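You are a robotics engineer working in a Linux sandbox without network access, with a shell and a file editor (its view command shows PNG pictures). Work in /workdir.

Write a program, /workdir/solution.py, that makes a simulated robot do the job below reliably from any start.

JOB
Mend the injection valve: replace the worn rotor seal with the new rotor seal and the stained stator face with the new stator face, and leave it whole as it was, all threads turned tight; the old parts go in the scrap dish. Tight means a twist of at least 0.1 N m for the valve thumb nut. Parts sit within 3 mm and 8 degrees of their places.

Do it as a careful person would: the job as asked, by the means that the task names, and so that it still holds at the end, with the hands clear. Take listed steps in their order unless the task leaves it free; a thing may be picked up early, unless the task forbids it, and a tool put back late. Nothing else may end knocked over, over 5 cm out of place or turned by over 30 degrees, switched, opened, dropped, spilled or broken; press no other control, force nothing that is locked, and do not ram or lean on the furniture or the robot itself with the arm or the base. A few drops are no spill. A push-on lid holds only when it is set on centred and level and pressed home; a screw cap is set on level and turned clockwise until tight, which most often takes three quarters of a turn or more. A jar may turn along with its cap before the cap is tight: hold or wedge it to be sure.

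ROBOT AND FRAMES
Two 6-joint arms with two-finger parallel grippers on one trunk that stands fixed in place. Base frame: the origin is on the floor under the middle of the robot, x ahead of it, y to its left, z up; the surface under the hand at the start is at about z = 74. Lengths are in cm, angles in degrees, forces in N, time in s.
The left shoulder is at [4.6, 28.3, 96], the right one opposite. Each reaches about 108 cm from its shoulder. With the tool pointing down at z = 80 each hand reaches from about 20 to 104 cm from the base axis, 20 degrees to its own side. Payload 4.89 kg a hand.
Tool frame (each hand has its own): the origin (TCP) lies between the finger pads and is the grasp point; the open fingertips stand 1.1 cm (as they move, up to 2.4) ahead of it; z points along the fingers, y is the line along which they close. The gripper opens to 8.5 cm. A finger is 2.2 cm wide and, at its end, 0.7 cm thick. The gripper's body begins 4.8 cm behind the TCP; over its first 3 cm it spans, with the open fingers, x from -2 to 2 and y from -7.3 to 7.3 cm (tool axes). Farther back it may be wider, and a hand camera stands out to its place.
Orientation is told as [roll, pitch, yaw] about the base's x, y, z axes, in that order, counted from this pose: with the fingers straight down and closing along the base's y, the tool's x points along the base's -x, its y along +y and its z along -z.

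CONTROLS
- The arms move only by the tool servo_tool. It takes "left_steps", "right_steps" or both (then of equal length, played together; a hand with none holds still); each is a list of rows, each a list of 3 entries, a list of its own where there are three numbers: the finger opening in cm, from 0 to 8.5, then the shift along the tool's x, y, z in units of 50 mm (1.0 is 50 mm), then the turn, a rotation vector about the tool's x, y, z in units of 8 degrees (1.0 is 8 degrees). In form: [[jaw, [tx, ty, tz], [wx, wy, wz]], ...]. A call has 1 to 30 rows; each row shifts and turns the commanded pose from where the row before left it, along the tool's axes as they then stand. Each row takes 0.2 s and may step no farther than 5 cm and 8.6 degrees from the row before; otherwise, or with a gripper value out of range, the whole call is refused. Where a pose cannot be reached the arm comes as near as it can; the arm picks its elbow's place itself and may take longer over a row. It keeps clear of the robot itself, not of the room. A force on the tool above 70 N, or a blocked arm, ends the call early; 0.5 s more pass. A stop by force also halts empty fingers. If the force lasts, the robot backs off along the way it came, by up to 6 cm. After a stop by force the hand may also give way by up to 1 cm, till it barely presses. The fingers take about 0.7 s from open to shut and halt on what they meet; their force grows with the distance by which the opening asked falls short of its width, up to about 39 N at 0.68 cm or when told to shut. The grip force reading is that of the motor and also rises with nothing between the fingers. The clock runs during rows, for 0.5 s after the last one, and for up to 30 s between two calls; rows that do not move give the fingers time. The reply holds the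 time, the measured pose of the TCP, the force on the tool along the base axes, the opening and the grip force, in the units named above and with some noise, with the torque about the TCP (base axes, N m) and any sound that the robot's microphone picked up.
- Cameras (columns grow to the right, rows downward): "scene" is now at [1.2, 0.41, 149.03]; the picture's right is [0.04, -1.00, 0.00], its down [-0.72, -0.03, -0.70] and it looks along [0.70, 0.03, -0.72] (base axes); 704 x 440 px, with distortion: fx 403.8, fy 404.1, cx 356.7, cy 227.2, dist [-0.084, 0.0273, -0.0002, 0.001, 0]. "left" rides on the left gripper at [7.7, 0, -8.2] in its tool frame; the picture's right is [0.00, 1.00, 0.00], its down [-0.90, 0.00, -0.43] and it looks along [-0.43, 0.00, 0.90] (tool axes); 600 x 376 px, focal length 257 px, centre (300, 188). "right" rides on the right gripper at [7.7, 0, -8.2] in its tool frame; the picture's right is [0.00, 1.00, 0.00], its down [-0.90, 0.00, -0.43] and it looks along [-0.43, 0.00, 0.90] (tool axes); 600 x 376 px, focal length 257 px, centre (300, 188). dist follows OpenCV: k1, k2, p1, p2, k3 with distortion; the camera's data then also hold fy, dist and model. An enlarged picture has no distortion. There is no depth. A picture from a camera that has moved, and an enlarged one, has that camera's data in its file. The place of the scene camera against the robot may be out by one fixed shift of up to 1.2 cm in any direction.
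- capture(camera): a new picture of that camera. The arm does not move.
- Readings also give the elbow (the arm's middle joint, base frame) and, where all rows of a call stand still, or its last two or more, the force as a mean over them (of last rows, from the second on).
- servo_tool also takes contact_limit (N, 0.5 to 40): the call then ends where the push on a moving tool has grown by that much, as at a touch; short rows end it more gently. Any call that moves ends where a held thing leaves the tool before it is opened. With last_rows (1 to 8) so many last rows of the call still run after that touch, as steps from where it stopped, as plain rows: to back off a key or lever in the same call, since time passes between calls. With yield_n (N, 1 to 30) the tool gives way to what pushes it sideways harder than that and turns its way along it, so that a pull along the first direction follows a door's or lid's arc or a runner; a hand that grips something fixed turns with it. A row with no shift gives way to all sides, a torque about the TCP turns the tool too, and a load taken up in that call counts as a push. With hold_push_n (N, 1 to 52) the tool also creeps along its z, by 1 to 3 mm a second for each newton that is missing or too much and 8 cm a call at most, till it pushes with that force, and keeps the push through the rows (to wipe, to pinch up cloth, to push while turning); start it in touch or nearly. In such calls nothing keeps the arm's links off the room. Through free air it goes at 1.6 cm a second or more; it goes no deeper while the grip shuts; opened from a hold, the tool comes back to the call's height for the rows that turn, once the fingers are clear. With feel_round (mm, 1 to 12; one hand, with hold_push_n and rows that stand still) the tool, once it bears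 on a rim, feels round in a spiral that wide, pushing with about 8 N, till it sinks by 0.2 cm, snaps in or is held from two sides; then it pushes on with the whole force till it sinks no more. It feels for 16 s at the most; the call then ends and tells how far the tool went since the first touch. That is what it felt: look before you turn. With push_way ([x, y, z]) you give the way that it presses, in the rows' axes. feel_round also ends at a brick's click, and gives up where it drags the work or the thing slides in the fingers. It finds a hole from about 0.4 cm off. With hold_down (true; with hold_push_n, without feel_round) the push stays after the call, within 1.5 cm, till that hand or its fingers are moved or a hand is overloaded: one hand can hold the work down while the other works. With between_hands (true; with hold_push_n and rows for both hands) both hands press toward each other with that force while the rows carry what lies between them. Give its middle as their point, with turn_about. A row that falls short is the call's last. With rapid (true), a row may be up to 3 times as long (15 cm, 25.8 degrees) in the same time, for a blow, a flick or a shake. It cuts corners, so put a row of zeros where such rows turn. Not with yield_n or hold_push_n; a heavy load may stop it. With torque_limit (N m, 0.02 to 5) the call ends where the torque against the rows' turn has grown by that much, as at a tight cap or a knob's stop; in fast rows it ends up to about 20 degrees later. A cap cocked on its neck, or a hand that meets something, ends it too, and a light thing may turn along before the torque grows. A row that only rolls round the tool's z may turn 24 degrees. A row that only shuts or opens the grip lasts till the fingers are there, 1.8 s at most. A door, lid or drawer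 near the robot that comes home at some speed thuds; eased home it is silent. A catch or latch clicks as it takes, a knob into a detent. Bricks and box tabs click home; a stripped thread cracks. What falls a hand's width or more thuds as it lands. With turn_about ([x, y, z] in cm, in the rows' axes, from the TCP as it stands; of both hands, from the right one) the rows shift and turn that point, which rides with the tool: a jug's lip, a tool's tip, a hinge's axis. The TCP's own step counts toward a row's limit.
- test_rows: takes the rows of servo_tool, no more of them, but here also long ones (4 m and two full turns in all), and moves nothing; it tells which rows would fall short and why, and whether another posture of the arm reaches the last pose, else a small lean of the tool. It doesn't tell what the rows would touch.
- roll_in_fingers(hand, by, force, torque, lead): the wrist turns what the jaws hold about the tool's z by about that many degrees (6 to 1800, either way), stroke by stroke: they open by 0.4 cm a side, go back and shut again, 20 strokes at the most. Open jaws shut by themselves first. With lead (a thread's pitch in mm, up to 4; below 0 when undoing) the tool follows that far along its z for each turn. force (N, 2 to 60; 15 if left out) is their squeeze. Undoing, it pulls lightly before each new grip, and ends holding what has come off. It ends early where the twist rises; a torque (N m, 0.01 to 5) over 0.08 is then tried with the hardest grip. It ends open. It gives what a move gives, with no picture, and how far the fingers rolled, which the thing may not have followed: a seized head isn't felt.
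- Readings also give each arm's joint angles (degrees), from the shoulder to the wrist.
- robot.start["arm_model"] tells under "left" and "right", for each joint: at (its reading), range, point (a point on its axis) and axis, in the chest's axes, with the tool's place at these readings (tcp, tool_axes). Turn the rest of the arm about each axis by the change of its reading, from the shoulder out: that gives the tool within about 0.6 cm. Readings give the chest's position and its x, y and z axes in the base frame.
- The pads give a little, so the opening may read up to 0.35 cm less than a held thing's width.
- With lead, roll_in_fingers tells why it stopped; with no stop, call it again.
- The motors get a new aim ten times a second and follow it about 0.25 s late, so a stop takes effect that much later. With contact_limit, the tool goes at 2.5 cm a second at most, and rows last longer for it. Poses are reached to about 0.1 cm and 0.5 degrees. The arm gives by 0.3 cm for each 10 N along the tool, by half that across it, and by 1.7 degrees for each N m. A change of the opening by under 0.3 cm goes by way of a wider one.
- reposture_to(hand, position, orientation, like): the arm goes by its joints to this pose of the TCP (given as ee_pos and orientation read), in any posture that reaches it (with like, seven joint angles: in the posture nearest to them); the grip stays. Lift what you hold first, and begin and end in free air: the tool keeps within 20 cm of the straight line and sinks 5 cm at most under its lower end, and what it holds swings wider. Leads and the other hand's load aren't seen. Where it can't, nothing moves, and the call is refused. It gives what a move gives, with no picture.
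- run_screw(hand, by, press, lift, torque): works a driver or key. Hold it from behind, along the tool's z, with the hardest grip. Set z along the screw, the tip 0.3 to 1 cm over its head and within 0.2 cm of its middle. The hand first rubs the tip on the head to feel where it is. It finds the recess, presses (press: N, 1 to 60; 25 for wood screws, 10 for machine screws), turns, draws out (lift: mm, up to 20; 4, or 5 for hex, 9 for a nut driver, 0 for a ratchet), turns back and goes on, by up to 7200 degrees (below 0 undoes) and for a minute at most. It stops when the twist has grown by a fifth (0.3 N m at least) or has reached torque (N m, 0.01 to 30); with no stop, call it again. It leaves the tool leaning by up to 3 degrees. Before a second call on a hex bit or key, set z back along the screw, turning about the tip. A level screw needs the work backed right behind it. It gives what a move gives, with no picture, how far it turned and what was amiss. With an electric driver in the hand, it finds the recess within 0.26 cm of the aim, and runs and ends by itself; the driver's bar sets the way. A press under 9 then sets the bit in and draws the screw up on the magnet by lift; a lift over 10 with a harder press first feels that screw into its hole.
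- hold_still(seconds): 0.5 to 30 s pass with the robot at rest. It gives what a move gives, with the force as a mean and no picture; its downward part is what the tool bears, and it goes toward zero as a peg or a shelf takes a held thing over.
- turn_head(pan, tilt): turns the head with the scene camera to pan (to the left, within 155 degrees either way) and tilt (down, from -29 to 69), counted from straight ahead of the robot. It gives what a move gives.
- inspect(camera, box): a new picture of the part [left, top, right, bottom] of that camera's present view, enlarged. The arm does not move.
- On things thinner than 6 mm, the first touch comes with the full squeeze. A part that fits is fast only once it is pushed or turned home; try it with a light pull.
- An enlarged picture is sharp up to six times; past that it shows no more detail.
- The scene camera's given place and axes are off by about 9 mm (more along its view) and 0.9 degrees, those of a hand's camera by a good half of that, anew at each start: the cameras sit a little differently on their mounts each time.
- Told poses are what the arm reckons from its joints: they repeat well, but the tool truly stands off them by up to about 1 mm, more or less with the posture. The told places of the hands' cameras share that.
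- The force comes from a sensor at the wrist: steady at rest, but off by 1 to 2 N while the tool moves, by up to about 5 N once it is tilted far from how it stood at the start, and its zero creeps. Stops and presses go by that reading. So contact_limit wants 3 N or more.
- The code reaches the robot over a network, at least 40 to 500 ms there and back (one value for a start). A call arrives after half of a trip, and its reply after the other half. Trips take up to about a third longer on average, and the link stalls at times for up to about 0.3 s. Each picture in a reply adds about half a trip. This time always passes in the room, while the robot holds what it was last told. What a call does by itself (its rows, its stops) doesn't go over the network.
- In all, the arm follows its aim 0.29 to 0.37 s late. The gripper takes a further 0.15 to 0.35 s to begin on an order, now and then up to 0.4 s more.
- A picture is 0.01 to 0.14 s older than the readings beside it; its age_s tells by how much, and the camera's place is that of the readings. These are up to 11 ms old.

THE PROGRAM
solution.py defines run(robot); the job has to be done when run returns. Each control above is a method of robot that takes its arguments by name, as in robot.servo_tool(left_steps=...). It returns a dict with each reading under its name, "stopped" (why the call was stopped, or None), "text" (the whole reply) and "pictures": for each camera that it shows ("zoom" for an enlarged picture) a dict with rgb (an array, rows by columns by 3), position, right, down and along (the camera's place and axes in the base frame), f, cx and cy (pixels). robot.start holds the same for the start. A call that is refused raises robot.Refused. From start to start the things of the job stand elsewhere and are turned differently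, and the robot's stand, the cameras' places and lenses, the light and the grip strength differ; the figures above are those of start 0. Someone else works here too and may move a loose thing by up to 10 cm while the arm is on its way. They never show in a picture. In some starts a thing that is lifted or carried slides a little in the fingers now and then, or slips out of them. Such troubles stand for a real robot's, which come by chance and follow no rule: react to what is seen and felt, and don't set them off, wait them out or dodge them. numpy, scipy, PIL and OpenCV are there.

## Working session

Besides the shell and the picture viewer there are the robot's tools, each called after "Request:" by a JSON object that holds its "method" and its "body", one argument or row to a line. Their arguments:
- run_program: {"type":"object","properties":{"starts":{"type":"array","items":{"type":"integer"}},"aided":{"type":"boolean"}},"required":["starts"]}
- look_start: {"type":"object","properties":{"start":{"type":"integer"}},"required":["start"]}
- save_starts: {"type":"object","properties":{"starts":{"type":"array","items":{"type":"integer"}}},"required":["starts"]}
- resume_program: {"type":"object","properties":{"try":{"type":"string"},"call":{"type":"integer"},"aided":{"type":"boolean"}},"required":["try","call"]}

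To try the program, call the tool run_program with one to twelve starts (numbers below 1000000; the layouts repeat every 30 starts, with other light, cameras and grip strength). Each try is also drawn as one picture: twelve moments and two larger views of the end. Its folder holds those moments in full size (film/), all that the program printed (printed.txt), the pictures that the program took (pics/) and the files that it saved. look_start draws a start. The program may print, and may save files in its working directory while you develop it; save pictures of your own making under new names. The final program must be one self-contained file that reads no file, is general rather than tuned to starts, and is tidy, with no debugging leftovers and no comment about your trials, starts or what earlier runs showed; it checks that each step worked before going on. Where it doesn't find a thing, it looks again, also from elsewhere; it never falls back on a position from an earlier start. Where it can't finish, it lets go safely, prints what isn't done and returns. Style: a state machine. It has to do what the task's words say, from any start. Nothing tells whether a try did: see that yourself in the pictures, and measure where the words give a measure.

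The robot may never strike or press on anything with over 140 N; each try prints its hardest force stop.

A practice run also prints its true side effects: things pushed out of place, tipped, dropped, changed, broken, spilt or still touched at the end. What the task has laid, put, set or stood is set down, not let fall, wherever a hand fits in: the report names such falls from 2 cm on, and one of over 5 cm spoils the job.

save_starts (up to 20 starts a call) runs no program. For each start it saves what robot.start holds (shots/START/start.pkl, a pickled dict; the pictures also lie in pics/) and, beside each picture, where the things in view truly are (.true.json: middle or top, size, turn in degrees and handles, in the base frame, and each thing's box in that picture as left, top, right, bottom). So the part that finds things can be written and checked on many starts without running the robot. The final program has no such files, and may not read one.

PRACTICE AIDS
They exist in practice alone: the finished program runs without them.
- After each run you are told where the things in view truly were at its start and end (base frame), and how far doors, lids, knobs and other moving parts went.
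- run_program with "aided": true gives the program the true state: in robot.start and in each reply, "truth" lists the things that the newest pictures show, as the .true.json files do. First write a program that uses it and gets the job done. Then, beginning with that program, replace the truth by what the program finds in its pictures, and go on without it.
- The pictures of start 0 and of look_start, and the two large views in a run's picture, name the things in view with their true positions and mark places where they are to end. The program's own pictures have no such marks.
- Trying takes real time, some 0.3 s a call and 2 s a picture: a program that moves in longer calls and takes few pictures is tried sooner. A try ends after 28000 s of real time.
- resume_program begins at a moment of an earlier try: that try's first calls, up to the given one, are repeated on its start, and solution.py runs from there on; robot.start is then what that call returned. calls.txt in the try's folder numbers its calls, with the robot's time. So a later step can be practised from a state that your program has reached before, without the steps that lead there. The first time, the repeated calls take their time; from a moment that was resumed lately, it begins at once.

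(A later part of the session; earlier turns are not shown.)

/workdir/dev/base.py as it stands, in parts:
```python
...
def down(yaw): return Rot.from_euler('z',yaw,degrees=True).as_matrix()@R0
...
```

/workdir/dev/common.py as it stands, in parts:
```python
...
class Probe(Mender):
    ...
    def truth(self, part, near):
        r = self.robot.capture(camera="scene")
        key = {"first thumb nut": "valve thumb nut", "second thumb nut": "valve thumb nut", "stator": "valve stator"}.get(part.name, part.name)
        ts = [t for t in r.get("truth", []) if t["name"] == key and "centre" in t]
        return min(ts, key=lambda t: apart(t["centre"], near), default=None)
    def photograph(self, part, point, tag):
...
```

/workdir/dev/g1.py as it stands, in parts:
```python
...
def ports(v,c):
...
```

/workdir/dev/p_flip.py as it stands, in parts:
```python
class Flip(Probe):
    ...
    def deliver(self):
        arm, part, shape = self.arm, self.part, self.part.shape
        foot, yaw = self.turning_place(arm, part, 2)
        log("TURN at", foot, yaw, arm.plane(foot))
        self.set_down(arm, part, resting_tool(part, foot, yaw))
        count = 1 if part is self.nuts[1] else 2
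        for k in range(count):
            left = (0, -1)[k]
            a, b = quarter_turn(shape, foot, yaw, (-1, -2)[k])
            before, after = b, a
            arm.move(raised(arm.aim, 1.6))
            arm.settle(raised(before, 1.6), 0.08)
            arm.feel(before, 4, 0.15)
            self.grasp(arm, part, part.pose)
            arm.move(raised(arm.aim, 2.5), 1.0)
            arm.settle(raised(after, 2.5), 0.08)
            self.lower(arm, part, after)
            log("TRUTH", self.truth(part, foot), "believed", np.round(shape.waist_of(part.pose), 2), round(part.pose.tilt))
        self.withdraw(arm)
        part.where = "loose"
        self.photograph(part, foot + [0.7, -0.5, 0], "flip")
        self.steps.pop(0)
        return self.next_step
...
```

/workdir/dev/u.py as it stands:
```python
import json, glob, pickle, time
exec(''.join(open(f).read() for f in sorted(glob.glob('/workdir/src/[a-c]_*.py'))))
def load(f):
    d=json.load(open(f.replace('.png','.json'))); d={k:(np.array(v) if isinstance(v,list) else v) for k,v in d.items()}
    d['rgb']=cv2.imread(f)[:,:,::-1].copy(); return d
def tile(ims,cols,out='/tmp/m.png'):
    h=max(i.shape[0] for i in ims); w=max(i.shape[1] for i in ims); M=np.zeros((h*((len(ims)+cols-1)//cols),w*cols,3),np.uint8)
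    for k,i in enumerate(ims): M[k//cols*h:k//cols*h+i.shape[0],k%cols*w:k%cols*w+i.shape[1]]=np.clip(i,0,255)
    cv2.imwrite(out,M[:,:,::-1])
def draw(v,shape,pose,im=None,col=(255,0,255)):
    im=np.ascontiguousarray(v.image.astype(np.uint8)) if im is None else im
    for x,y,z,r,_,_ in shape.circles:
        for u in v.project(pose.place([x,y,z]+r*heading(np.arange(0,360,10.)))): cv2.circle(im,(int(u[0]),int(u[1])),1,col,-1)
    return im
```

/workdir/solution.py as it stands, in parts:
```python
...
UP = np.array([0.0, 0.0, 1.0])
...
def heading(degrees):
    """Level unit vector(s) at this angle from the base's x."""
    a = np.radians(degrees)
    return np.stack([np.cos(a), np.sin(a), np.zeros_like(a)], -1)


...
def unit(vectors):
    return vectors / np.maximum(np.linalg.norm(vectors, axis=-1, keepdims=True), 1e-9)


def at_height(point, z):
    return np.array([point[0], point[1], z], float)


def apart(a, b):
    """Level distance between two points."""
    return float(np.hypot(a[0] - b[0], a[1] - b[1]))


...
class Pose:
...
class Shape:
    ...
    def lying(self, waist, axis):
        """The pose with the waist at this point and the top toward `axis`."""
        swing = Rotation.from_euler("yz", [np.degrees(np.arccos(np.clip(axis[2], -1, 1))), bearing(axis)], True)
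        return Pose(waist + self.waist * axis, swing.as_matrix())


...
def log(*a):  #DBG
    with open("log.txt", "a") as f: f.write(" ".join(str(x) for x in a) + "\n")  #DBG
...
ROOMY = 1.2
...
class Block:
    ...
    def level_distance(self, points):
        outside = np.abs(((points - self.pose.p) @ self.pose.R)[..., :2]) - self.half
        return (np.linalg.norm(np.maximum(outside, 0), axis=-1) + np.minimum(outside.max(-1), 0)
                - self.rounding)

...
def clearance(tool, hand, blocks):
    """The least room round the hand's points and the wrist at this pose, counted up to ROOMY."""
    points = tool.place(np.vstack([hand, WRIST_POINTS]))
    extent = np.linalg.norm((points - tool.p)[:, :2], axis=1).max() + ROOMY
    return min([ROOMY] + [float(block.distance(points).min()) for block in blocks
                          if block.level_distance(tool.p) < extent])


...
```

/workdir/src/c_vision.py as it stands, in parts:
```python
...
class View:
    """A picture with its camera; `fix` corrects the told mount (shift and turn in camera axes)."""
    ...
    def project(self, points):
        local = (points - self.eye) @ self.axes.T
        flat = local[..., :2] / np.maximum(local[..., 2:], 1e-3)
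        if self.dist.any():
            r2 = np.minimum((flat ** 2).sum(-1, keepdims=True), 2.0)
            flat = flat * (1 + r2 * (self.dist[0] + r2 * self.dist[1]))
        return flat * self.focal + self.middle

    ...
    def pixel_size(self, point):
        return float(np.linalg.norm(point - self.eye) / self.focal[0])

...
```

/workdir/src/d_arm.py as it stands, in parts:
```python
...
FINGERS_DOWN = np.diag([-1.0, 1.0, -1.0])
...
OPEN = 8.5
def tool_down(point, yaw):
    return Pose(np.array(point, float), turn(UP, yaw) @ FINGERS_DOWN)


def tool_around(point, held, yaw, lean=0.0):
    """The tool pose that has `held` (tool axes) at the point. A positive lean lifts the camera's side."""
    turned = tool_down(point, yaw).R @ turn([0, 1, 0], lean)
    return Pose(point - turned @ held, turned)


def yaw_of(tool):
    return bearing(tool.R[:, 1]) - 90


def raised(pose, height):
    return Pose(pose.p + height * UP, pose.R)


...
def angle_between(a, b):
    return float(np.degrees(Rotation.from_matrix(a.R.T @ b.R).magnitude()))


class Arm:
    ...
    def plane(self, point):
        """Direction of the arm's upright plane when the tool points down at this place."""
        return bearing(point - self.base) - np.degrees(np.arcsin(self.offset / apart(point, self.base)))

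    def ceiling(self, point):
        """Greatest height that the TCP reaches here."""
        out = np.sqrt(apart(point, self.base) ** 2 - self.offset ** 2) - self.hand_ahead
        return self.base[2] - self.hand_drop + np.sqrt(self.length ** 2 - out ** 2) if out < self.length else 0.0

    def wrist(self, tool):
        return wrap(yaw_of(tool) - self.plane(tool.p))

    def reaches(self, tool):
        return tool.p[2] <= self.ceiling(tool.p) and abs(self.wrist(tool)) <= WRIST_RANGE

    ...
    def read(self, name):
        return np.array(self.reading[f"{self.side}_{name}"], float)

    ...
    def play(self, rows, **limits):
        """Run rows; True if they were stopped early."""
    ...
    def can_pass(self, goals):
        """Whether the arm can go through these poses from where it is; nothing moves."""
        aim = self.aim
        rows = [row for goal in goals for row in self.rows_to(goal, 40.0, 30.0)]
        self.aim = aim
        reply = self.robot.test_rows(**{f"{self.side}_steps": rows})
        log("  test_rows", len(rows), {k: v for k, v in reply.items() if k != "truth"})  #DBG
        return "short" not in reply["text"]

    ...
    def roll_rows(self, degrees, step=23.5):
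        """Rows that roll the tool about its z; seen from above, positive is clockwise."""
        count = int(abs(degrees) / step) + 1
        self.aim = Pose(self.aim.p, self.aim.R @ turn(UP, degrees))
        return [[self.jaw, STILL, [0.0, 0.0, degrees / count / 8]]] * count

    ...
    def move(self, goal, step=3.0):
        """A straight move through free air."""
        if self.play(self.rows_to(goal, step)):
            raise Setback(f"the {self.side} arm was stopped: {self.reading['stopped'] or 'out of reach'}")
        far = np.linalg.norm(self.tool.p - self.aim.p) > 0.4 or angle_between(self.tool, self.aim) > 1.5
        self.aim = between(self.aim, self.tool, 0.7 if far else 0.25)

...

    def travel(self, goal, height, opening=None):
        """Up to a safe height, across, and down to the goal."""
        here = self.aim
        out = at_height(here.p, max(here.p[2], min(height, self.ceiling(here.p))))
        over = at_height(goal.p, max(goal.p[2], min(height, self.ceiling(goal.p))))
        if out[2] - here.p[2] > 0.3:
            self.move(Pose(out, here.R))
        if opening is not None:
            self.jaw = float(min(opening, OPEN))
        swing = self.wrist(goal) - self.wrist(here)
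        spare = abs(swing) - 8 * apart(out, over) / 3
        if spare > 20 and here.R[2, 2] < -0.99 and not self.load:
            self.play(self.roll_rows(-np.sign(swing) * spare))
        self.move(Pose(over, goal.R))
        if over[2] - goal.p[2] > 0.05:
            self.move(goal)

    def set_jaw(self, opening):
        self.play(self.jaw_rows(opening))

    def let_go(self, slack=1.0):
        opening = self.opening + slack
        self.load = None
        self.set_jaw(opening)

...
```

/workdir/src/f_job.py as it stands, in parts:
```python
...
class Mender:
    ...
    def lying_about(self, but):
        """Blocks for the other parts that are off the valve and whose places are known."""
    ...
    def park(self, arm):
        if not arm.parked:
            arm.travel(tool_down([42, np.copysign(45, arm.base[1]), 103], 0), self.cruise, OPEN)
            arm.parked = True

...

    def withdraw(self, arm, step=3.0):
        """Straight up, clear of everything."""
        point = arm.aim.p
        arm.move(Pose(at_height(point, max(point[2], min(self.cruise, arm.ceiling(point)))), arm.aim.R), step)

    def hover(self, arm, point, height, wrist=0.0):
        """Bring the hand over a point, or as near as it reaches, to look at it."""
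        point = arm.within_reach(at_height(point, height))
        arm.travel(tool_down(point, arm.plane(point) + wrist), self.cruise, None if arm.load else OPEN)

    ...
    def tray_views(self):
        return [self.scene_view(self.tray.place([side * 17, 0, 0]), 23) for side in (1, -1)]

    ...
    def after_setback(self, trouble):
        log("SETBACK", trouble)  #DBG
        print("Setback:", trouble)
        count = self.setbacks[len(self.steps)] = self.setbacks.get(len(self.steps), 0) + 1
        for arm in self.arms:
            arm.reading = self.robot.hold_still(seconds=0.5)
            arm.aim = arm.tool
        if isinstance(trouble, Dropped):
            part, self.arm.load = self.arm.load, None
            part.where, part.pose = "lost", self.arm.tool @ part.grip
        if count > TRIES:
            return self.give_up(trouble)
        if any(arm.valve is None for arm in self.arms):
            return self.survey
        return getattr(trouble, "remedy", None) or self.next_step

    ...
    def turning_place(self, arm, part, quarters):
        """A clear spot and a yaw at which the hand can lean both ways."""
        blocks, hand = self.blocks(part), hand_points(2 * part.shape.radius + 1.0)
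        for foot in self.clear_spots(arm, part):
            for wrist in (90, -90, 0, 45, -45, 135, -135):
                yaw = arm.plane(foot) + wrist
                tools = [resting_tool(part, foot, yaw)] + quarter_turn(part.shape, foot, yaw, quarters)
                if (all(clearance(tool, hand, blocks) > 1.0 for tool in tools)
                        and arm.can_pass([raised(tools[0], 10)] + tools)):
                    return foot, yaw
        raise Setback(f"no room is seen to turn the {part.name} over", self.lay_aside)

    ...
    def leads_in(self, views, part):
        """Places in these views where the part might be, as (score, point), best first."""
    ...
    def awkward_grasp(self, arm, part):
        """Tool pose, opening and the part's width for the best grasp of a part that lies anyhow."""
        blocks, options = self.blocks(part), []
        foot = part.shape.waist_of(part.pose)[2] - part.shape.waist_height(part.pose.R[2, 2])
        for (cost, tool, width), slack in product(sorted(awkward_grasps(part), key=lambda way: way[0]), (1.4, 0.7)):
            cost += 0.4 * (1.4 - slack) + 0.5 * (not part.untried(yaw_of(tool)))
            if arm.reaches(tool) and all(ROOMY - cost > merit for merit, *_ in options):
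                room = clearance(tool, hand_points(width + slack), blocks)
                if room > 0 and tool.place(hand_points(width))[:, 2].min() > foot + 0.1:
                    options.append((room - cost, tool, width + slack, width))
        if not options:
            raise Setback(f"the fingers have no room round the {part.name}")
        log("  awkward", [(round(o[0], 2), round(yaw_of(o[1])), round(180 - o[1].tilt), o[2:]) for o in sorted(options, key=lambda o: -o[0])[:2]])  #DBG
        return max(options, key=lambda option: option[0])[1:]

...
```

```bash
cd /workdir; grep -h "test_rows" runs/015_start*/log.txt | cut -c1-420 | sort | uniq -c | sort -rn | head -8; echo; grep -E "^TURN|^TRUTH|SETBACK" runs/015_start2/log.txt | sed "s/'size.*'yaw/'yaw/; s/'foot.*}//; s/{'name': //" | cut -c1-150; echo; grep -n -B12 -A8 -m1 "SETBACK" runs/015_start4/log.txt | cut -c1-200; echo;  grep -n -B5 -A2 -m1 "SETBACK" runs/015_start12/log.txt | cut -c1-260
```

```text
      5   test_rows 11 {'stopped': None, 'text': 'every row is in reach', 'every row is in reach': '', 'pictures': {}}
      3   test_rows 9 {'stopped': None, 'text': 'every row is in reach', 'every row is in reach': '', 'pictures': {}}
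      3   test_rows 8 {'stopped': None, 'text': 'every row is in reach', 'every row is in reach': '', 'pictures': {}}
      3   test_rows 12 {'stopped': None, 'text': 'every row is in reach', 'every row is in reach': '', 'pictures': {}}
      3   test_rows 10 {'stopped': None, 'text': 'every row is in reach', 'every row is in reach': '', 'pictures': {}}
      1   test_rows 9 {'stopped': None, 'text': 'right hand would fall short: row 9 (row 9: joint 3 at its end (1 is at the shoulder); short by 0.5 cm and 16.0 degrees; no clear posture reaches the last pose from here; it does with the tool turned by [17.0, -25.0, 0.0] degrees about the base axes)', 'right hand would fall short': 'row 9 (row 9: joint 3 at its end (1 is at the shoulder); short by 0.5 cm and 16.0 degrees; no c
      1   test_rows 7 {'stopped': None, 'text': 'every row is in reach', 'every row is in reach': '', 'pictures': {}}
      1   test_rows 13 {'stopped': None, 'text': 'every row is in reach', 'every row is in reach': '', 'pictures': {}}

TURN at [55.86949011  8.62186314 74.49923728] -110.9133505744771 -20.913350574477104
TRUTH 'new rotor seal', 'centre': [55.8, 8.6, 76.0], 'yaw': 160.0, 'tilt': 90,  believed [55.88  8.65 75.92] 90
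TRUTH 'new rotor seal', 'centre': [55.9, 8.7, 75.2], 'yaw': 175.0, 'tilt': 180,  believed [55.88  8.65 75.15] 180
TURN at [54.52938506 -2.39875927 74.49923728] -120.72033204870394 -30.72033204870394
TRUTH 'new stator face', 'centre': [54.4, -2.4, 77.5], 'yaw': 149.0, 'tilt': 90,  believed [54.55 -2.36 77.41] 90
TRUTH 'new stator face', 'centre': [54.5, -2.5, 75.6], 'yaw': 114.0, 'tilt': 180,  believed [54.53 -2.4  75.58] 180
TURN at [56.78225551 14.63575201 74.49923728] 75.09253371186692 -14.907466288133085
TRUTH 'valve thumb nut', 'centre': [56.8, 14.4, 75.6], 'yaw': 154.0, 'tilt': 86,  believed [56.78 14.61 75.5 ] 90
TRUTH 'valve thumb nut', 'centre': [56.8, 14.6, 75.5], 'yaw': -126.0, 'tilt': 180,  believed [56.76 14.57 75.22] 180
TURN at [65.72322042 18.76602397 74.49923728] 125.79442390499386 -9.20557609500613
TRUTH 'valve thumb nut', 'centre': [65.8, 18.6, 75.6], 'yaw': -154.0, 'tilt': 86,  believed [65.71 18.79 75.53] 90
TURN at [ 59.1596043  -11.33246342  74.49923728] -124.86020262658275 -34.86020262658275
TRUTH 'valve stator', 'centre': [58.9, -11.1, 77.5], 'yaw': 145.0, 'tilt': 90,  believed [ 59.17 -11.31  77.43] 90
TRUTH 'valve stator', 'centre': [59.1, -11.4, 75.5], 'yaw': 140.0, 'tilt': 180,  believed [ 59.13 -11.37  75.44] 180
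TURN at [58.66587242 22.66395152 74.49923728] 83.63809380182784 -6.361906198172157
TRUTH 'stained stator face', 'centre': [59.1, 22.7, 77.5], 'yaw': -7.0, 'tilt': 90,  believed [58.66 22.63 77.37] 90
TRUTH 'stained stator face', 'centre': [58.7, 22.7, 75.6], 'yaw': -14.0, 'tilt': 180,  believed [58.66 22.63 75.58] 180
TURN at [67.12867234 25.28712088 74.49923728] 86.89953794920545 -3.100462050794553
TRUTH 'worn rotor seal', 'centre': [66.6, 25.2, 76.0], 'yaw': 14.0, 'tilt': 83,  believed [67.13 25.25 75.88] 90
TRUTH 'worn rotor seal', 'centre': [67.0, 25.4, 75.2], 'yaw': -75.0, 'tilt': 180,  believed [67.13 25.23 75.28] 180

375-      TRUE valve stator [73.8, -11.4, 78.5] 151.0 0
376-  ingrip stator [ 0.04 -0.04 -0.06] spin 0.0 tilt 0.3 share 0.88 marks 0.37
377-    .l t522 n5 c5 [73.82, -11.35, 77.46] [0.0, 0.0, -119.5] e [-0.01 -0.05  0.01] F [-0.5, 0.7, -3.3] Mz 0.02 w 5.8
378-    .l t524 n12 c3 [73.79, -11.26, 76.93] [0.0, 0.0, -119.5] e [-0.04  0.04  0.88] F [-0.8, 1.2, -3.0] Mz 0.02 w 5.8 stopped in row 7 (left hand): the force on the tool changed by as much as was a
379-    .l t525 n1  [73.79, -11.26, 76.94] [0.0, 0.0, -119.5] e [0.   0.   0.01] F [-0.7, 1.0, -0.5] Mz 0.02 w 6.85
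380-    .l t526 n1  [73.76, -11.27, 78.48] [0.0, 0.0, -119.5] e [-0.03 -0.01 -0.05] F [-0.2, 0.6, -0.8] Mz 0.0 w 6.85
381-    .l t527 n5  [74.1, -10.89, 78.69] [-0.1, -35.0, -118.9] e [0.04 0.   0.08] F [-0.4, 1.3, -2.2] Mz 0.1 w 6.85
382-    .l t530 n11 c4 [74.03, -10.89, 77.12] [0.0, -35.1, -119.0] e [-0.03  0.    0.11] F [-0.6, 0.8, -1.4] Mz 0.1 w 6.85
383-    .l t532 n1  [74.02, -10.88, 77.15] [0.0, -35.1, -119.2] e [-0.04  0.01  0.14] F [-2.4, 3.6, 0.4] Mz 0.13 w 5.8
384-    .l t534 n3  [74.06, -10.93, 79.56] [0.0, -35.0, -119.1] e [ 0.   -0.04  0.05] F [-1.1, 0.8, -5.5] Mz 0.09 w 5.8
385-    .l t536 n11  [73.17, -12.78, 81.03] [0.8, 54.9, -118.7] e [ 0.09 -0.13  0.53] F [4.0, -2.3, 7.1] Mz 0.22 w 4.96
386-    .l t538 n1  [73.03, -12.81, 81.48] [0.6, 55.4, -118.9] e [-0.05 -0.16  0.98] F [2.5, -2.1, 27.0] Mz 0.32 w 4.31
387:SETBACK the stator slipped out
388-STATE next_step stator left
389-STATE approach stator left
390-    .l t541 n4  [73.04, -12.5, 83.99] [-0.3, 54.9, -119.7] e [ 0.    0.3  -6.99] F [3.3, -0.1, 3.5] Mz 0.31 w 0.0 left hand out of reach, approached as far as the arm can: row 4 (row 4: joint 3 at
391-SETBACK the left arm was stopped: stopped in row 4 (left hand): the held thing left the tool; the commanded pose is now the measured one
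392-STATE next_step stator left
393-STATE approach stator left
394-    .l t544 n3  [72.89, -12.43, 88.54] [-0.2, 54.9, -119.8] e [-0.14  0.13 -2.44] F [2.9, -1.0, 2.9] Mz 0.35 w 0.0 left hand out of reach, approached as far as the arm can: row 3 (row 3: joint 3 a
395-SETBACK the left arm was stopped: out of reach

522-    .r t752 n12 c3 [65.86, 16.74, 77.13] [-0.4, 55.0, 124.0] e [-0.02  0.04  1.06] F [0.7, -0.7, -1.2] Mz 0.0 w 2.68 stopped in row 7 (right hand): the force on the tool changed by as much as was asked; the commanded pose now lies on the row's line, as far
523-    .r t754 n1  [65.83, 16.64, 77.13] [-0.4, 55.0, 124.0] e [-0.03 -0.1   0.  ] F [0.3, -0.7, -2.3] Mz 0.0 w 3.67
524-TRUTH {'name': 'worn rotor seal', 'centre': [66.8, 15.4, 75.2], 'size': [2.8, 2.8, 1.3], 'yaw': 110.0, 'tilt': 180, 'foot_top_z': [74.6, 75.9]} believed [66.78 15.37 75.15] 180
525-    .r t755 n5  [65.87, 16.73, 90.81] [-0.4, 54.9, 124.1] e [ 0.01 -0.01 -0.08] F [0.4, -0.8, -2.4] Mz 0.0 w 3.67
526-    .r t757 n18  [65.92, 16.5, 90.84] [-0.5, 51.2, 117.7] e [-1.58  1.66 -0.05] F [0.3, -0.4, -2.4] Mz -0.03 w 8.51 right hand out of reach, approached as far as the arm can: row 2 (row 2: joint 3 at its end (1 is at the shoulder); short by 0.2 cm and 5.0 
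527:SETBACK the right arm was stopped: out of reach
528-STATE next_step worn rotor seal right
529-STATE approach worn rotor seal right
```

```bash
cd /workdir; cat > /tmp/t.py <<'E'
exec(open('/workdir/dev/u.py').read())
ims=[]
for f in sorted(glob.glob('runs/015_start2/s*.pkl')):
    d=pickle.load(open(f,'rb'))
    for p in d['pics'][:2]:
        v=View(p,d['fix']); c=v.project(np.array(d['truth']['centre'])); r=int((d['truth']['size'][0]*0.5+1.0)/v.pixel_size(d['guess']))
        im=cv2.getRectSubPix(p['rgb'],(2*r,2*r),tuple(c)); ims.append(cv2.resize(im,(260,260),interpolation=cv2.INTER_CUBIC))
tile(ims[0::2]+ims[1::2],7)
E
python3 /tmp/t.py
```

```text
(no output)
```

View /tmp/m.png

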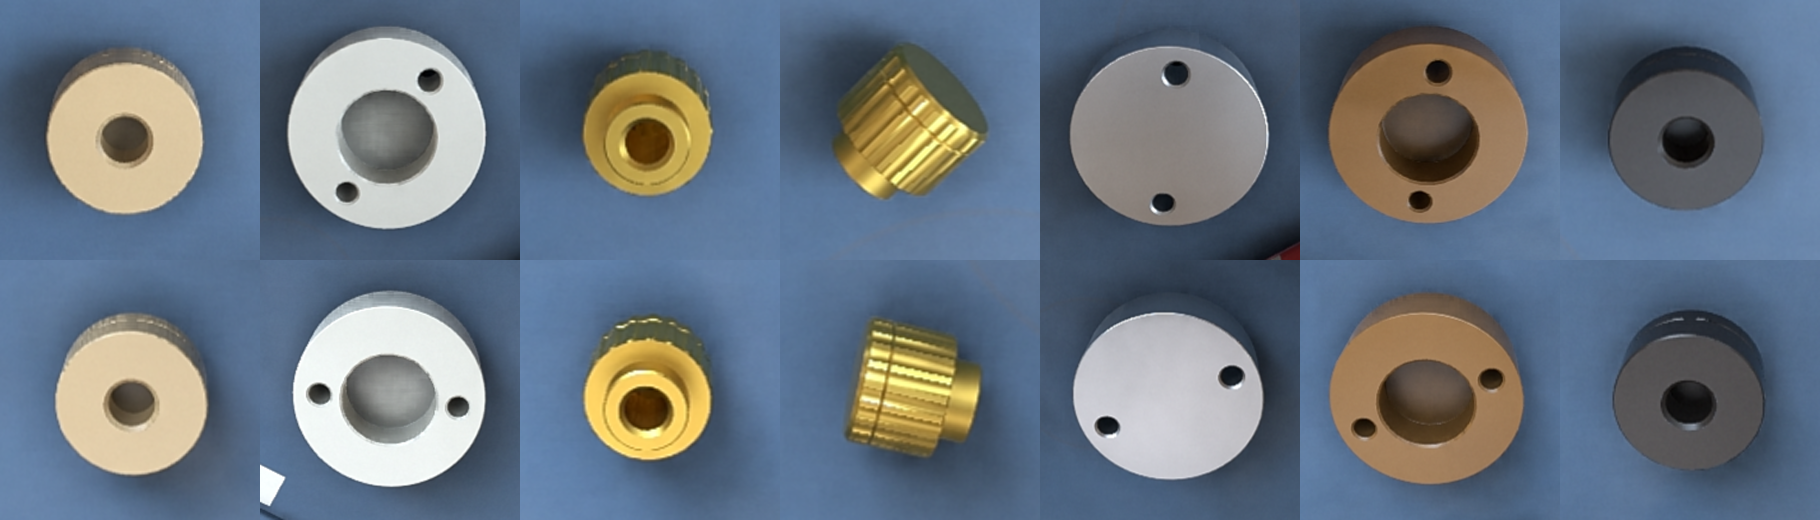

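```bash
cd /workdir
cat > dev/sub.py <<'E'
def sub(f, a, b):
    f='/workdir/src/'+f
    s=open(f).read(); assert s.count(a)==1, (f, a, s.count(a)); open(f,'w').write(s.replace(a,b))
def between(f, a, b, new):
    f='/workdir/src/'+f
    s=open(f).read(); assert s.count(a)==1, (f,a,s.count(a)); i=s.index(a); j=s.index(b,i+len(a)); open(f,'w').write(s[:i]+new+s[j:])
E
python3 - <<'E'
exec(open('/workdir/dev/sub.py').read())
f='d_arm.py'
between(f,"    def ceiling(self, point):","    def wrist(self, tool):",'''    def ceiling(self, point, turned=FINGERS_DOWN):
        """Greatest height that the TCP reaches here, with the tool so turned."""
        wrist = point - self.hand_drop * turned[:, 2]
        ahead = heading(self.plane(wrist))
        wrist = wrist - self.hand_ahead * unit(np.cross(turned[:, 2], np.cross(UP, ahead)))
        out = (wrist - self.base) @ ahead
        return self.base[2] - (wrist - point)[2] + np.sqrt(self.length ** 2 - out ** 2) if out < self.length else 0.0

    def headroom(self, tool):
        """Greatest height at which the tool can go from its lean to straight down."""
        straight = straightened(tool)
        if angle_between(tool, straight) < 3:
            return self.ceiling(tool.p)
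        return min(self.ceiling(tool.p, between(tool, straight, share).R) for share in np.linspace(0, 1, 5)) - 1

''')
sub(f,"return tool.p[2] <= self.ceiling(tool.p) and","return tool.p[2] <= self.headroom(tool) and")
sub(f,'''def raised(pose, height):''','''def straightened(tool):
    return tool_down(tool.p, yaw_of(tool))


def raised(pose, height):''')
between(f,"    def travel(self, goal, height, opening=None):","    def set_jaw(",'''    def rise_to(self, height, step=3.0):
        """Straight up to a height, or as far as the arm reaches; a leaning tool is set straight there."""
        for _ in range(2):
            way = min(height, self.headroom(self.aim)) - self.aim.p[2]
            if way > 0.3:
                self.move(raised(self.aim, way), step)
            if self.aim.tilt > 175:
                break
            self.move(straightened(self.aim))

    def travel(self, goal, height, opening=None):
        """Up to a safe height, across, and down to the goal."""
        self.rise_to(height)
        if opening is not None:
            self.jaw = float(min(opening, OPEN))
        over = tool_down(at_height(goal.p, max(goal.p[2], min(height, self.ceiling(goal.p)))), yaw_of(goal))
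        swing = self.wrist(over) - self.wrist(self.aim)
        spare = abs(swing) - 8 * apart(self.aim.p, over.p) / 3
        if spare > 20 and not self.load:
            self.play(self.roll_rows(-np.sign(swing) * spare))
        self.move(over)
        if goal.tilt < 175:
            over = Pose(at_height(over.p, min(over.p[2], self.headroom(goal))), over.R)
            self.move(over)
            self.move(Pose(over.p, goal.R))
        if over.p[2] - goal.p[2] > 0.05:
            self.move(goal)

''')
sub(f,'''        log("  test_rows", len(rows), {k: v for k, v in reply.items() if k != "truth"})  #DBG
        return "short" not in reply["text"]''','''        log("  test_rows", len(rows), reply["text"][:120])  #DBG
        return "every row is in reach" in reply["text"]''')
f='f_job.py'
between(f,"    def withdraw(self, arm, step=3.0):","    def hover(","")
s=open('/workdir/src/'+f).read()
import re
s=re.sub(r"self\.withdraw\(arm\)","arm.rise_to(self.cruise)",s); s=re.sub(r"self\.withdraw\(arm, ([\d.]+)\)",r"arm.rise_to(self.cruise, \1)",s)
open('/workdir/src/'+f,'w').write(s)
sub(f,'''                if (all(clearance(tool, hand, blocks) > 1.0 for tool in tools)
                        and arm.can_pass([raised(tools[0], 10)] + tools)):''','''                if (all(arm.reaches(raised(tool, 6)) and clearance(tool, hand, blocks) > 1.0 for tool in tools)
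                        and arm.can_pass([raised(straightened(tools[0]), 6)] + tools)):''')
sub(f,"            if arm.reaches(tool) and all(ROOMY","            if arm.reaches(raised(tool, 7)) and all(ROOMY")
sub(f,'''            part, self.arm.load = self.arm.load, None
            part.where, part.pose = "lost", self.arm.tool @ part.grip
''','''            part = self.arm.load
            part.where, part.pose = "lost", self.arm.tool @ part.grip
            self.arm.load = None
            self.arm.set_jaw(self.arm.load_width + 0.6)
''')
E
sed -i 's/self.withdraw(arm)/arm.rise_to(self.cruise)/' dev/p_flip.py
cat > dev/p_drop.py <<'E'

class Drop(Probe):
    def take_stock(self):
        super().take_stock()
        self.rng = np.random.default_rng(int(abs(self.robot.start["left_ee_pos"][0]) * 1000))
        self.steps = [(p, "loose2") for p in (self.new_seal, self.new_face, *self.nuts, self.stator, self.old_face, self.old_seal)]
        return self.next_step
    def serves(self, arm, place, part):
        return True if isinstance(place, str) and place == "loose2" else super().serves(arm, place, part)
    def lay_aside(self): return self.deliver()
    def deliver(self):
        arm, part, shape, rng = self.arm, self.part, self.part.shape, self.rng
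        for _ in range(200):
            d, a = rng.uniform(4.5, 15), rng.uniform(70, 290)
            p = at_height(self.valve.p + d * heading(a), self.cruise)
            lean = rng.choice([0, 0, rng.uniform(-30, 50)])
            tool = tool_around(p, np.zeros(3), arm.plane(p) + rng.uniform(-100, 100), lean)
            if arm.reaches(raised(tool, 0.5)) and all(b.level_distance(p) > shape.radius for b in self.lying_about(part)): break
        arm.travel(tool, self.cruise)
        arm.let_go(2.0)
        self.robot.hold_still(seconds=2)
        self.park(arm)
        pics = [v.picture for v in self.tray_views()]
        t = self.truth(part, p)
        log("DROP", part.name, "at", np.round(p - self.valve.p, 1), "lean", round(lean), "->", t and (np.round(np.array(t["centre"]) - at_height(self.valve.p, 0), 1), t["tilt"]))
        part.where, part.pose = "loose", None
        self.leads_in([View(q, self.scene_fix) for q in pics], part)
        if t:
            part.pose = shape.lying(np.array(t["centre"]), UP)
            self.photograph(part, np.array(t["centre"]) + np.append(rng.uniform(-1.5, 1.5, 2), 0), "drop")
        self.steps.pop(0)
        return self.next_step
    def check_dish(self): return self.finish
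    def give_up(self, t): log("GIVE UP", t)
def run(robot):
    Drop(robot).run()
E
./build.sh; cat dev/common.py dev/p_drop.py >> solution.py
```

```text
1856 solution.py
```

Request:
{"method": "run_program", "body": {
  "starts": [0,1,3,5,6,9,13,14],
  "aided": true
}}

```text
start 0: the program ran to its end; ended at 569 s after 325 calls; force stops 0; side effects: iv face old was dropped, not set down; iv seal old was dropped, not set down; picture: runs/016_start0/film.png
truly, at the start (base frame, cm): new rotor seal middle [70.3, 14.9, 75.2], turned -44.0 degrees; new stator face middle [61.9, 6.8, 75.6], turned 148.0 degrees; valve stator middle [76.5, 0.0, 84.5], turned -90.0 degrees; valve thumb nut middle [76.5, 2.1, 86.4], turned -90.0 degrees; valve thumb nut middle [76.5, -2.1, 86.4], turned -90.0 degrees; stained stator face middle [76.5, 0.0, 82.6], turned -90.0 degrees; scrap dish top [81.0, -19.5, 75.0], turned -90.0 degrees
truly, at the end (base frame, cm): new rotor seal middle [41.2, 14.0, 75.4], turned 147.0 degrees; new stator face middle [67.6, -5.2, 75.6], turned 143.0 degrees; valve stator middle [65.6, 1.1, 75.5], turned -98.0 degrees; valve thumb nut middle [61.8, -0.5, 75.6], turned 91.0 degrees; valve thumb nut middle [73.1, -11.5, 75.5], turned 64.0 degrees; worn rotor seal middle [72.2, 12.2, 75.2], turned -11.0 degrees; stained stator face middle [70.1, 6.6, 76.8], turned -79.0 degrees; scrap dish top [81.0, -19.4, 75.0], turned -90.0 degrees
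The valve is mended.

start 1: the program ran to its end; ended at 516 s after 332 calls; force stops 0; side effects: iv face old was dropped, not set down; iv seal old was dropped, not set down; picture: runs/016_start1/film.png
truly, at the start (base frame, cm): new rotor seal middle [73.0, 19.1, 75.2], turned -35.0 degrees; new stator face middle [64.0, 28.5, 75.6], turned -43.0 degrees; valve stator middle [71.5, 5.0, 84.5], turned -90.0 degrees; valve thumb nut middle [71.5, 7.1, 86.4], turned -90.0 degrees; valve thumb nut middle [71.5, 2.9, 86.4], turned -90.0 degrees; stained stator face middle [71.5, 5.0, 82.6], turned -90.0 degrees; scrap dish top [76.0, -14.5, 75.0], turned -90.0 degrees; valve body middle [71.5, 5.0, 80.7], turned -90.0 degrees; scrap dish middle [76.0, -14.5, 75.8], turned -90.0 degrees; valve kit tray middle [68.5, 5.0, 74.5], turned -90.0 degrees
truly, at the end (base frame, cm): new rotor seal middle [66.4, 5.6, 76.9], turned -54.0 degrees; new stator face middle [62.7, 10.1, 75.6], turned -16.0 degrees; valve stator middle [74.3, 21.4, 76.7], turned -43.0 degrees; valve thumb nut middle [67.2, 0.3, 77.2], turned -68.0 degrees; worn rotor seal middle [56.9, 8.0, 75.2], turned 69.0 degrees; stained stator face middle [69.8, 17.2, 75.6], turned -109.0 degrees; scrap dish top [76.0, -14.5, 75.0], turned -90.0 degrees
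The valve is mended.

start 3: the program ran to its end; ended at 640 s after 323 calls; force stops 0; side effects: iv seal old was dropped, not set down; iv face old was dropped, not set down; picture: runs/016_start3/film.png
truly, at the start (base frame, cm): new rotor seal middle [50.2, -2.3, 75.2], turned -66.0 degrees; new stator face middle [59.9, 15.5, 75.6], turned 151.0 degrees; valve stator middle [66.5, -10.0, 84.5], turned -90.0 degrees; valve thumb nut middle [66.5, -7.9, 86.4], turned -90.0 degrees; valve thumb nut middle [66.5, -12.1, 86.4], turned -90.0 degrees; stained stator face middle [66.5, -10.0, 82.6], turned -90.0 degrees; scrap dish top [71.0, -29.5, 75.0], turned -90.0 degrees; scrap dish middle [71.0, -29.5, 75.8], turned -90.0 degrees; valve body middle [66.5, -10.0, 80.7], turned -90.0 degrees; valve kit tray middle [63.5, -10.0, 74.5], turned -90.0 degrees
truly, at the end (base frame, cm): new rotor seal middle [70.4, -21.1, 76.0], turned 7.0 degrees; new stator face middle [58.2, -11.4, 76.4], turned 138.0 degrees; valve stator middle [53.8, -16.3, 75.5], turned -100.0 degrees; valve thumb nut middle [58.4, -19.2, 75.5], turned 14.0 degrees; valve thumb nut middle [62.4, -16.3, 77.2], turned 14.0 degrees; worn rotor seal middle [68.5, 3.5, 75.2], turned 172.0 degrees; stained stator face middle [61.4, 2.7, 75.6], turned -180.0 degrees; scrap dish top [71.0, -29.5, 75.0], turned -90.0 degrees; scrap dish middle [71.0, -29.5, 75.8], turned -90.0 degrees
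The valve is mended.

start 5: the program ran to its end; ended at 513 s after 320 calls; force stops 0; side effects: iv seal old was dropped, not set down; iv face old was dropped, not set down; picture: runs/016_start5/film.png
truly, at the start (base frame, cm): new rotor seal middle [55.9, 13.3, 75.2], turned 80.0 degrees; new stator face middle [71.8, 23.5, 75.6], turned 138.0 degrees; valve stator middle [71.5, 10.0, 84.5], turned -90.0 degrees; valve thumb nut middle [71.5, 12.1, 86.4], turned -90.0 degrees; valve thumb nut middle [71.5, 7.9, 86.4], turned -90.0 degrees; stained stator face middle [71.5, 10.0, 82.6], turned -90.0 degrees; scrap dish top [76.0, -9.5, 75.0], turned -90.0 degrees; valve body middle [71.5, 10.0, 80.7], turned -90.0 degrees; valve kit tray middle [68.5, 10.0, 74.5], turned -90.0 degrees; scrap dish middle [76.0, -9.5, 75.8], turned -90.0 degrees; injection valve leaflet middle [96.4, 11.1, 87.3], turned -92.0 degrees
truly, at the end (base frame, cm): new rotor seal middle [60.9, 5.8, 75.2], turned 57.0 degrees; new stator face middle [62.1, 15.9, 75.6], turned 119.0 degrees; valve stator middle [68.6, 6.1, 79.3], turned -64.0 degrees; valve thumb nut middle [72.5, -0.5, 75.5], turned -3.0 degrees; valve thumb nut middle [74.5, -0.5, 75.6], turned -11.0 degrees; worn rotor seal middle [66.7, -0.9, 75.2], turned 115.0 degrees; stained stator face middle [66.6, 21.7, 75.6], turned -112.0 degrees; scrap dish top [76.1, -9.6, 75.0], turned -90.0 degrees
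The valve is mended.

start 6: the program ran to its end; ended at 536 s after 335 calls; force stops 0; side effects: iv seal old was dropped, not set down; iv face old was dropped, not set down; picture: runs/016_start6/film.png
truly, at the start (base frame, cm): new rotor seal middle [70.4, 25.5, 75.2], turned 71.0 degrees; new stator face middle [63.2, 31.6, 75.6], turned -138.0 degrees; valve stator middle [71.5, 5.0, 84.5], turned -90.0 degrees; valve thumb nut middle [71.5, 7.1, 86.4], turned -90.0 degrees; valve thumb nut middle [71.5, 2.9, 86.4], turned -90.0 degrees; stained stator face middle [71.5, 5.0, 82.6], turned -90.0 degrees; scrap dish top [76.0, -14.5, 75.0], turned -90.0 degrees; scrap dish middle [76.0, -14.5, 75.8], turned -90.0 degrees; valve body middle [71.5, 5.0, 80.7], turned -90.0 degrees; valve kit tray middle [68.5, 5.0, 74.5], turned -90.0 degrees
truly, at the end (base frame, cm): new rotor seal middle [60.5, -1.3, 75.2], turned -46.0 degrees; new stator face middle [69.9, 19.7, 75.6], turned -91.0 degrees; valve stator middle [71.9, -6.2, 75.5], turned 52.0 degrees; valve thumb nut middle [69.2, 11.6, 77.2], turned -77.0 degrees; valve thumb nut middle [75.3, 13.7, 75.6], turned -134.0 degrees; worn rotor seal middle [65.7, -6.9, 75.2], turned 67.0 degrees; stained stator face middle [60.3, 5.9, 75.6], turned -130.0 degrees; scrap dish top [76.4, -17.1, 75.0], turned -82.0 degrees
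Setback: the new stator face is not where it was
The valve is mended.

start 9: the program ran to its end; ended at 506 s after 316 calls; force stops 0; side effects: iv face old was dropped, not set down; iv seal old was dropped, not set down; picture: runs/016_start9/film.png
truly, at the start (base frame, cm): new rotor seal middle [51.1, 16.1, 75.2], turned -152.0 degrees; new stator face middle [61.1, 12.0, 75.6], turned 66.0 degrees; valve stator middle [66.5, -10.0, 84.5], turned -90.0 degrees; valve thumb nut middle [66.5, -7.9, 86.4], turned -90.0 degrees; valve thumb nut middle [66.5, -12.1, 86.4], turned -90.0 degrees; stained stator face middle [66.5, -10.0, 82.6], turned -90.0 degrees; scrap dish top [71.0, -29.5, 75.0], turned -90.0 degrees; scrap dish middle [71.0, -29.5, 75.8], turned -90.0 degrees; valve body middle [66.5, -10.0, 80.7], turned -90.0 degrees; valve kit tray middle [63.5, -10.0, 74.5], turned -90.0 degrees; injection valve leaflet middle [91.5, -12.2, 87.3], turned -91.0 degrees
truly, at the end (base frame, cm): new rotor seal middle [67.9, -0.5, 75.2], turned -48.0 degrees; new stator face middle [57.7, -0.5, 75.6], turned -19.0 degrees; valve stator middle [60.2, -7.2, 76.9], turned 36.0 degrees; valve thumb nut middle [64.5, -21.4, 75.5], turned 93.0 degrees; valve thumb nut middle [58.6, -11.2, 75.6], turned 10.0 degrees; worn rotor seal middle [55.5, -17.7, 75.2], turned -81.0 degrees; stained stator face middle [60.1, -15.6, 76.9], turned -30.0 degrees; scrap dish top [71.0, -29.4, 75.0], turned -90.0 degrees; scrap dish middle [71.0, -29.4, 75.8], turned -90.0 degrees
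The valve is mended.

start 13: the program ran to its end; ended at 618 s after 321 calls; force stops 0; side effects: iv face old was dropped, not set down; iv seal old was dropped, not set down; picture: runs/016_start13/film.png
truly, at the start (base frame, cm): new rotor seal middle [66.3, 28.7, 75.2], turned 132.0 degrees; new stator face middle [63.2, 19.2, 75.6], turned -9.0 degrees; valve stator middle [71.5, 5.0, 84.5], turned -90.0 degrees; valve thumb nut middle [71.5, 7.1, 86.4], turned -90.0 degrees; valve thumb nut middle [71.5, 2.9, 86.4], turned -90.0 degrees; stained stator face middle [71.5, 5.0, 82.6], turned -90.0 degrees; scrap dish top [76.0, -14.5, 75.0], turned -90.0 degrees; scrap dish middle [76.0, -14.5, 75.8], turned -90.0 degrees; valve body middle [71.5, 5.0, 80.7], turned -90.0 degrees; valve kit tray middle [68.5, 5.0, 74.5], turned -90.0 degrees; injection valve leaflet middle [96.9, 16.8, 87.3], turned -89.0 degrees
truly, at the end (base frame, cm): new rotor seal middle [62.6, 9.9, 75.2], turned 180.0 degrees; new stator face middle [70.8, -1.9, 77.3], turned 53.0 degrees; valve stator middle [69.1, 10.8, 79.2], turned 24.0 degrees; valve thumb nut middle [60.5, 3.5, 75.5], turned -79.0 degrees; valve thumb nut middle [59.8, 7.2, 75.6], turned 78.0 degrees; worn rotor seal middle [64.0, -2.4, 75.2], turned -95.0 degrees; stained stator face middle [56.5, -5.1, 75.6], turned 123.0 degrees; scrap dish top [76.0, -14.5, 75.0], turned -90.0 degrees
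The valve is mended.

start 14: the program ran to its end; ended at 543 s after 337 calls; force stops 0; side effects: iv seal old was dropped, not set down; iv face old was dropped, not set down; picture: runs/016_start14/film.png
truly, at the start (base frame, cm): new rotor seal middle [75.2, 13.5, 75.2], turned 123.0 degrees; new stator face middle [64.5, 15.1, 75.6], turned 62.0 degrees; valve stator middle [76.5, -10.0, 84.5], turned -90.0 degrees; valve thumb nut middle [76.5, -7.9, 86.4], turned -90.0 degrees; valve thumb nut middle [76.5, -12.1, 86.4], turned -90.0 degrees; stained stator face middle [76.5, -10.0, 82.6], turned -90.0 degrees; scrap dish top [81.0, -29.5, 75.0], turned -90.0 degrees; valve body middle [76.5, -10.0, 80.7], turned -90.0 degrees; valve kit tray middle [73.5, -10.0, 74.5], turned -90.0 degrees
truly, at the end (base frame, cm): new rotor seal middle [69.7, -18.8, 75.2], turned -157.0 degrees; new stator face middle [78.6, -0.7, 76.6], turned 60.0 degrees; valve stator middle [73.9, 3.5, 76.6], turned -32.0 degrees; valve thumb nut middle [67.7, -23.3, 75.5], turned -159.0 degrees; worn rotor seal middle [68.4, -8.3, 76.0], turned 37.0 degrees; stained stator face middle [56.1, 0.7, 75.6], turned -94.0 degrees; scrap dish top [81.0, -29.5, 75.0], turned -90.0 degrees
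The valve is mended.
```

```bash
cd /workdir; for s in 0 1 3 5 6 9 13 14; do echo start $s; grep -E "^DROP" runs/016_start$s/log.txt | sed 's/DROP //; s/array//; s/thumb nut/nut/; s/stator face/face/; s/rotor //' | tr -s ' ' | sed 's/ *9[01].*\] lean/] lean/' | cut -c1-90 | paste - - ; done; grep -h "grip" runs/016_start*/log.txt | awk '{print}' | grep ingrip | sort | cut -c9-100 | awk 'NR%4==0'
```

```text
start 0
new seal at [-4.8 0.5 5.5] lean 0 -> (([-35.3, 13.9, 75.4]), 90)	new face at [-8.8 -5.3 5.5] lean 0 -> (([-8.9, -5.3, 75.6]), 0)
first nut at [-8. -0.4 5.5] lean -13 -> (([-13.8, 0.1, 75.6]), 86)	second nut at [ -3.5 -11.6 5.5] lean 0 -> (([ -3.4, -11.6, 75.5]), 0)
stator at [-4.9 1.6 5.5] lean 14 -> (([-10.9, 1. , 75.5]), 180)	stained face at [-6.7 5.1 5.5] lean 0 -> (([-6.4, 6.5, 76.8]), 26)
worn seal at [-4.3 12.2 5.5] lean 0 -> (([-4.3, 12.1, 75.2]), 0)	
start 1
new seal at [-5.1 0.6 5.5] lean 0 -> (([-5.2, 0.6, 76.9]), 0)	new face at [-8.7 5.7 5.5] lean 4 -> (([-8.6, 5.8, 75.6]), 0)
first nut at [-4.4 -4.7 5.5] lean 0 -> (([-4.4, -4.7, 77.2]), 0)	second nut at [0.6 8.5 5.5] lean 0 -> (([ 2.2, 14. , 75.6]), 86)
stator at [-5.4 10.9 5.5] lean 20 -> (([ 2.7, 16.4, 76.7]), 153)	stained face at [-1.8 12.1 5.5] lean 0 -> (([-1.8, 12.2, 75.6]), 0)
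worn seal at [-11.3 -4.4 5.5] lean 44 -> (([-14.7, 3. , 75.2]), 0)	
start 3
new seal at [ 2.7 -7.8 5.5] lean -21 -> (([ 3.8, -11.2, 76. ]), 90)	new face at [-4.7 -1.5 5.5] lean 0 -> (([-8.4, -1.5, 76.4]), 162)
first nut at [-8.3 -9.5 5.5] lean 0 -> (([-8.2, -9.3, 75.5]), 0)	second nut at [-4.3 -6.4 5.5] lean 0 -> (([-4.2, -6.4, 77.2]), 0)
stator at [-12.6 -6.4 5.5] lean 0 -> (([-12.8, -6.4, 75.5]), 0)	stained face at [ 3.1 11.5 5.5] lean 27 -> (([-5.2, 12.6, 75.6]), 180)
worn seal at [ 2. 13.4 5.5] lean 0 -> (([ 1.9, 13.4, 75.2]), 0)	
start 5
new seal at [-10.6 -4.2 5.5] lean 0 -> (([-10.7, -4.2, 75.2]), 0)	new face at [-9.4 5.9 5.5] lean 0 -> (([-9.5, 5.9, 75.6]), 0)
first nut at [ 0.9 -10.5 5.5] lean 0 -> (([ 0.9, -10.5, 75.5]), 0)	second nut at [ 3. -11.7 5.5] lean 0 -> (([ 2.9, -10.5, 75.6]), 86)
stator at [-3.1 -4.5 5.5] lean 0 -> (([-3. , -3.9, 79.3]), 67)	stained face at [-5.7 11.1 5.5] lean -7 -> (([-5. , 11.7, 75.6]), 0)
worn seal at [-2.7 -8.7 5.5] lean 0 -> (([ -4.9, -10.9, 75.2]), 180)	
start 6
new seal at [-11.1 -6.4 5.5] lean 3 -> (([-11.1, -6.3, 75.2]), 0)	new face at [-1.6 14.8 5.5] lean 1 -> (([-1.7, 14.7, 75.6]), 0)
first nut at [-2.4 6.7 5.5] lean 1 -> (([-2.4, 6.6, 77.2]), 0)	second nut at [0.2 8.5 5.5] lean 19 -> (([-2.4, 6.6, 77.2]), 0)
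stator at [ 1. -6.3 5.5] lean 29 -> (([ 0.3, -11.2, 75.5]), 180)	stained face at [-11.1 0.8 5.5] lean 0 -> (([-11.3, 0.9, 75.6]), 0)
worn seal at [ -5.9 -11.9 5.5] lean 0 -> (([ -5.9, -11.9, 75.2]), 0)	
start 9
new seal at [1.4 9.2 5.5] lean -8 -> (([ 1.4, 9.3, 75.2]), 0)	new face at [-8.8 9.2 5.5] lean 0 -> (([-8.8, 9.2, 75.6]), 0)
first nut at [ -2. -11.5 5.5] lean 8 -> (([ -2. , -11.6, 75.5]), 0)	second nut at [-6.7 0.2 5.5] lean 0 -> (([-7.9, -1.4, 75.6]), 86)
stator at [-7.9 2.7 5.5] lean 0 -> (([-6.3, 2.6, 76.9]), 31)	stained face at [-5.9 -6. 5.5] lean 0 -> (([-6.4, -5.8, 76.9]), 31)
worn seal at [-11. -7.8 5.5] lean 0 -> (([-11. , -7.9, 75.2]), 0)	
start 13
new seal at [-8.8 4.8 5.5] lean 0 -> (([-8.9, 4.7, 75.2]), 0)	new face at [ 0.2 -6.3 5.5] lean 48 -> (([-0.7, -7.1, 77.3]), 0)
first nut at [-11. -1.6 5.5] lean 0 -> (([-11. , -1.6, 75.5]), 0)	second nut at [-6. 1.8 5.5] lean 0 -> (([-11.7, 2.1, 75.6]), 86)
stator at [-2.5 5. 5.5] lean 0 -> (([-2.4, 5.7, 79.2]), 90)	stained face at [-4. -2.2 5.5] lean 0 -> (([-15. , -10.2, 75.6]), 0)
worn seal at [-7.6 -7.5 5.5] lean 0 -> (([-7.5, -7.5, 75.2]), 0)	
start 14
new seal at [-7. -8.8 5.5] lean 0 -> (([-6.9, -8.9, 75.2]), 0)	new face at [0.6 9.6 5.5] lean -2 -> (([ 0.6, 8.4, 76.9]), 29)
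first nut at [ -4.8 -11.9 5.5] lean 12 -> (([ -8.9, -13.4, 75.5]), 180)	second nut at [-8.8 3.5 5.5] lean -8 -> (([-5.5, 12.4, 75.6]), 86)
stator at [-8.2 8.5 5.5] lean -12 -> (([-2.7, 13.3, 76.6]), 158)	stained face at [-4.4 2.8 5.5] lean 14 -> (([-20.5, 10.6, 75.6]), 13)
worn seal at [-5.5 -1.1 5.5] lean 0 -> (([-8.2, 1.6, 76. ]), 90)	
 new rotor seal [ 0.13  0.13 -0.14] spin 0.1 tilt 0.7 share 0.63 marks 0.43
 new rotor seal [-0.02  0.03 -0.  ] spin -0.1 tilt 0.0 share 0.70 marks 0.46
 new stator face [-0.06  0.04  0.02] spin 0.0 tilt 0.5 share 0.81 marks 0.37
 stained stator face [-0.01  0.07  0.01] spin -0.1 tilt 0.0 share 0.91 marks 0.44
 stained stator face [-0.04  0.14  0.02] spin 0.1 tilt 0.6 share 0.94 marks 0.43
 stator [ 0.01  0.02 -0.01] spin 0.0 tilt 0.0 share 0.92 marks 0.38
 stator [-0.06  0.08 -0.  ] spin -0.1 tilt 0.6 share 0.90 marks 0.38
 worn rotor seal [-0.15  0.03  0.17] spin 0.6 tilt 0.0 share 0.98 marks 0.24
 worn rotor seal [-0.24  0.1   0.26] spin 0.0 tilt 0.6 share 1.00 marks 0.01
```

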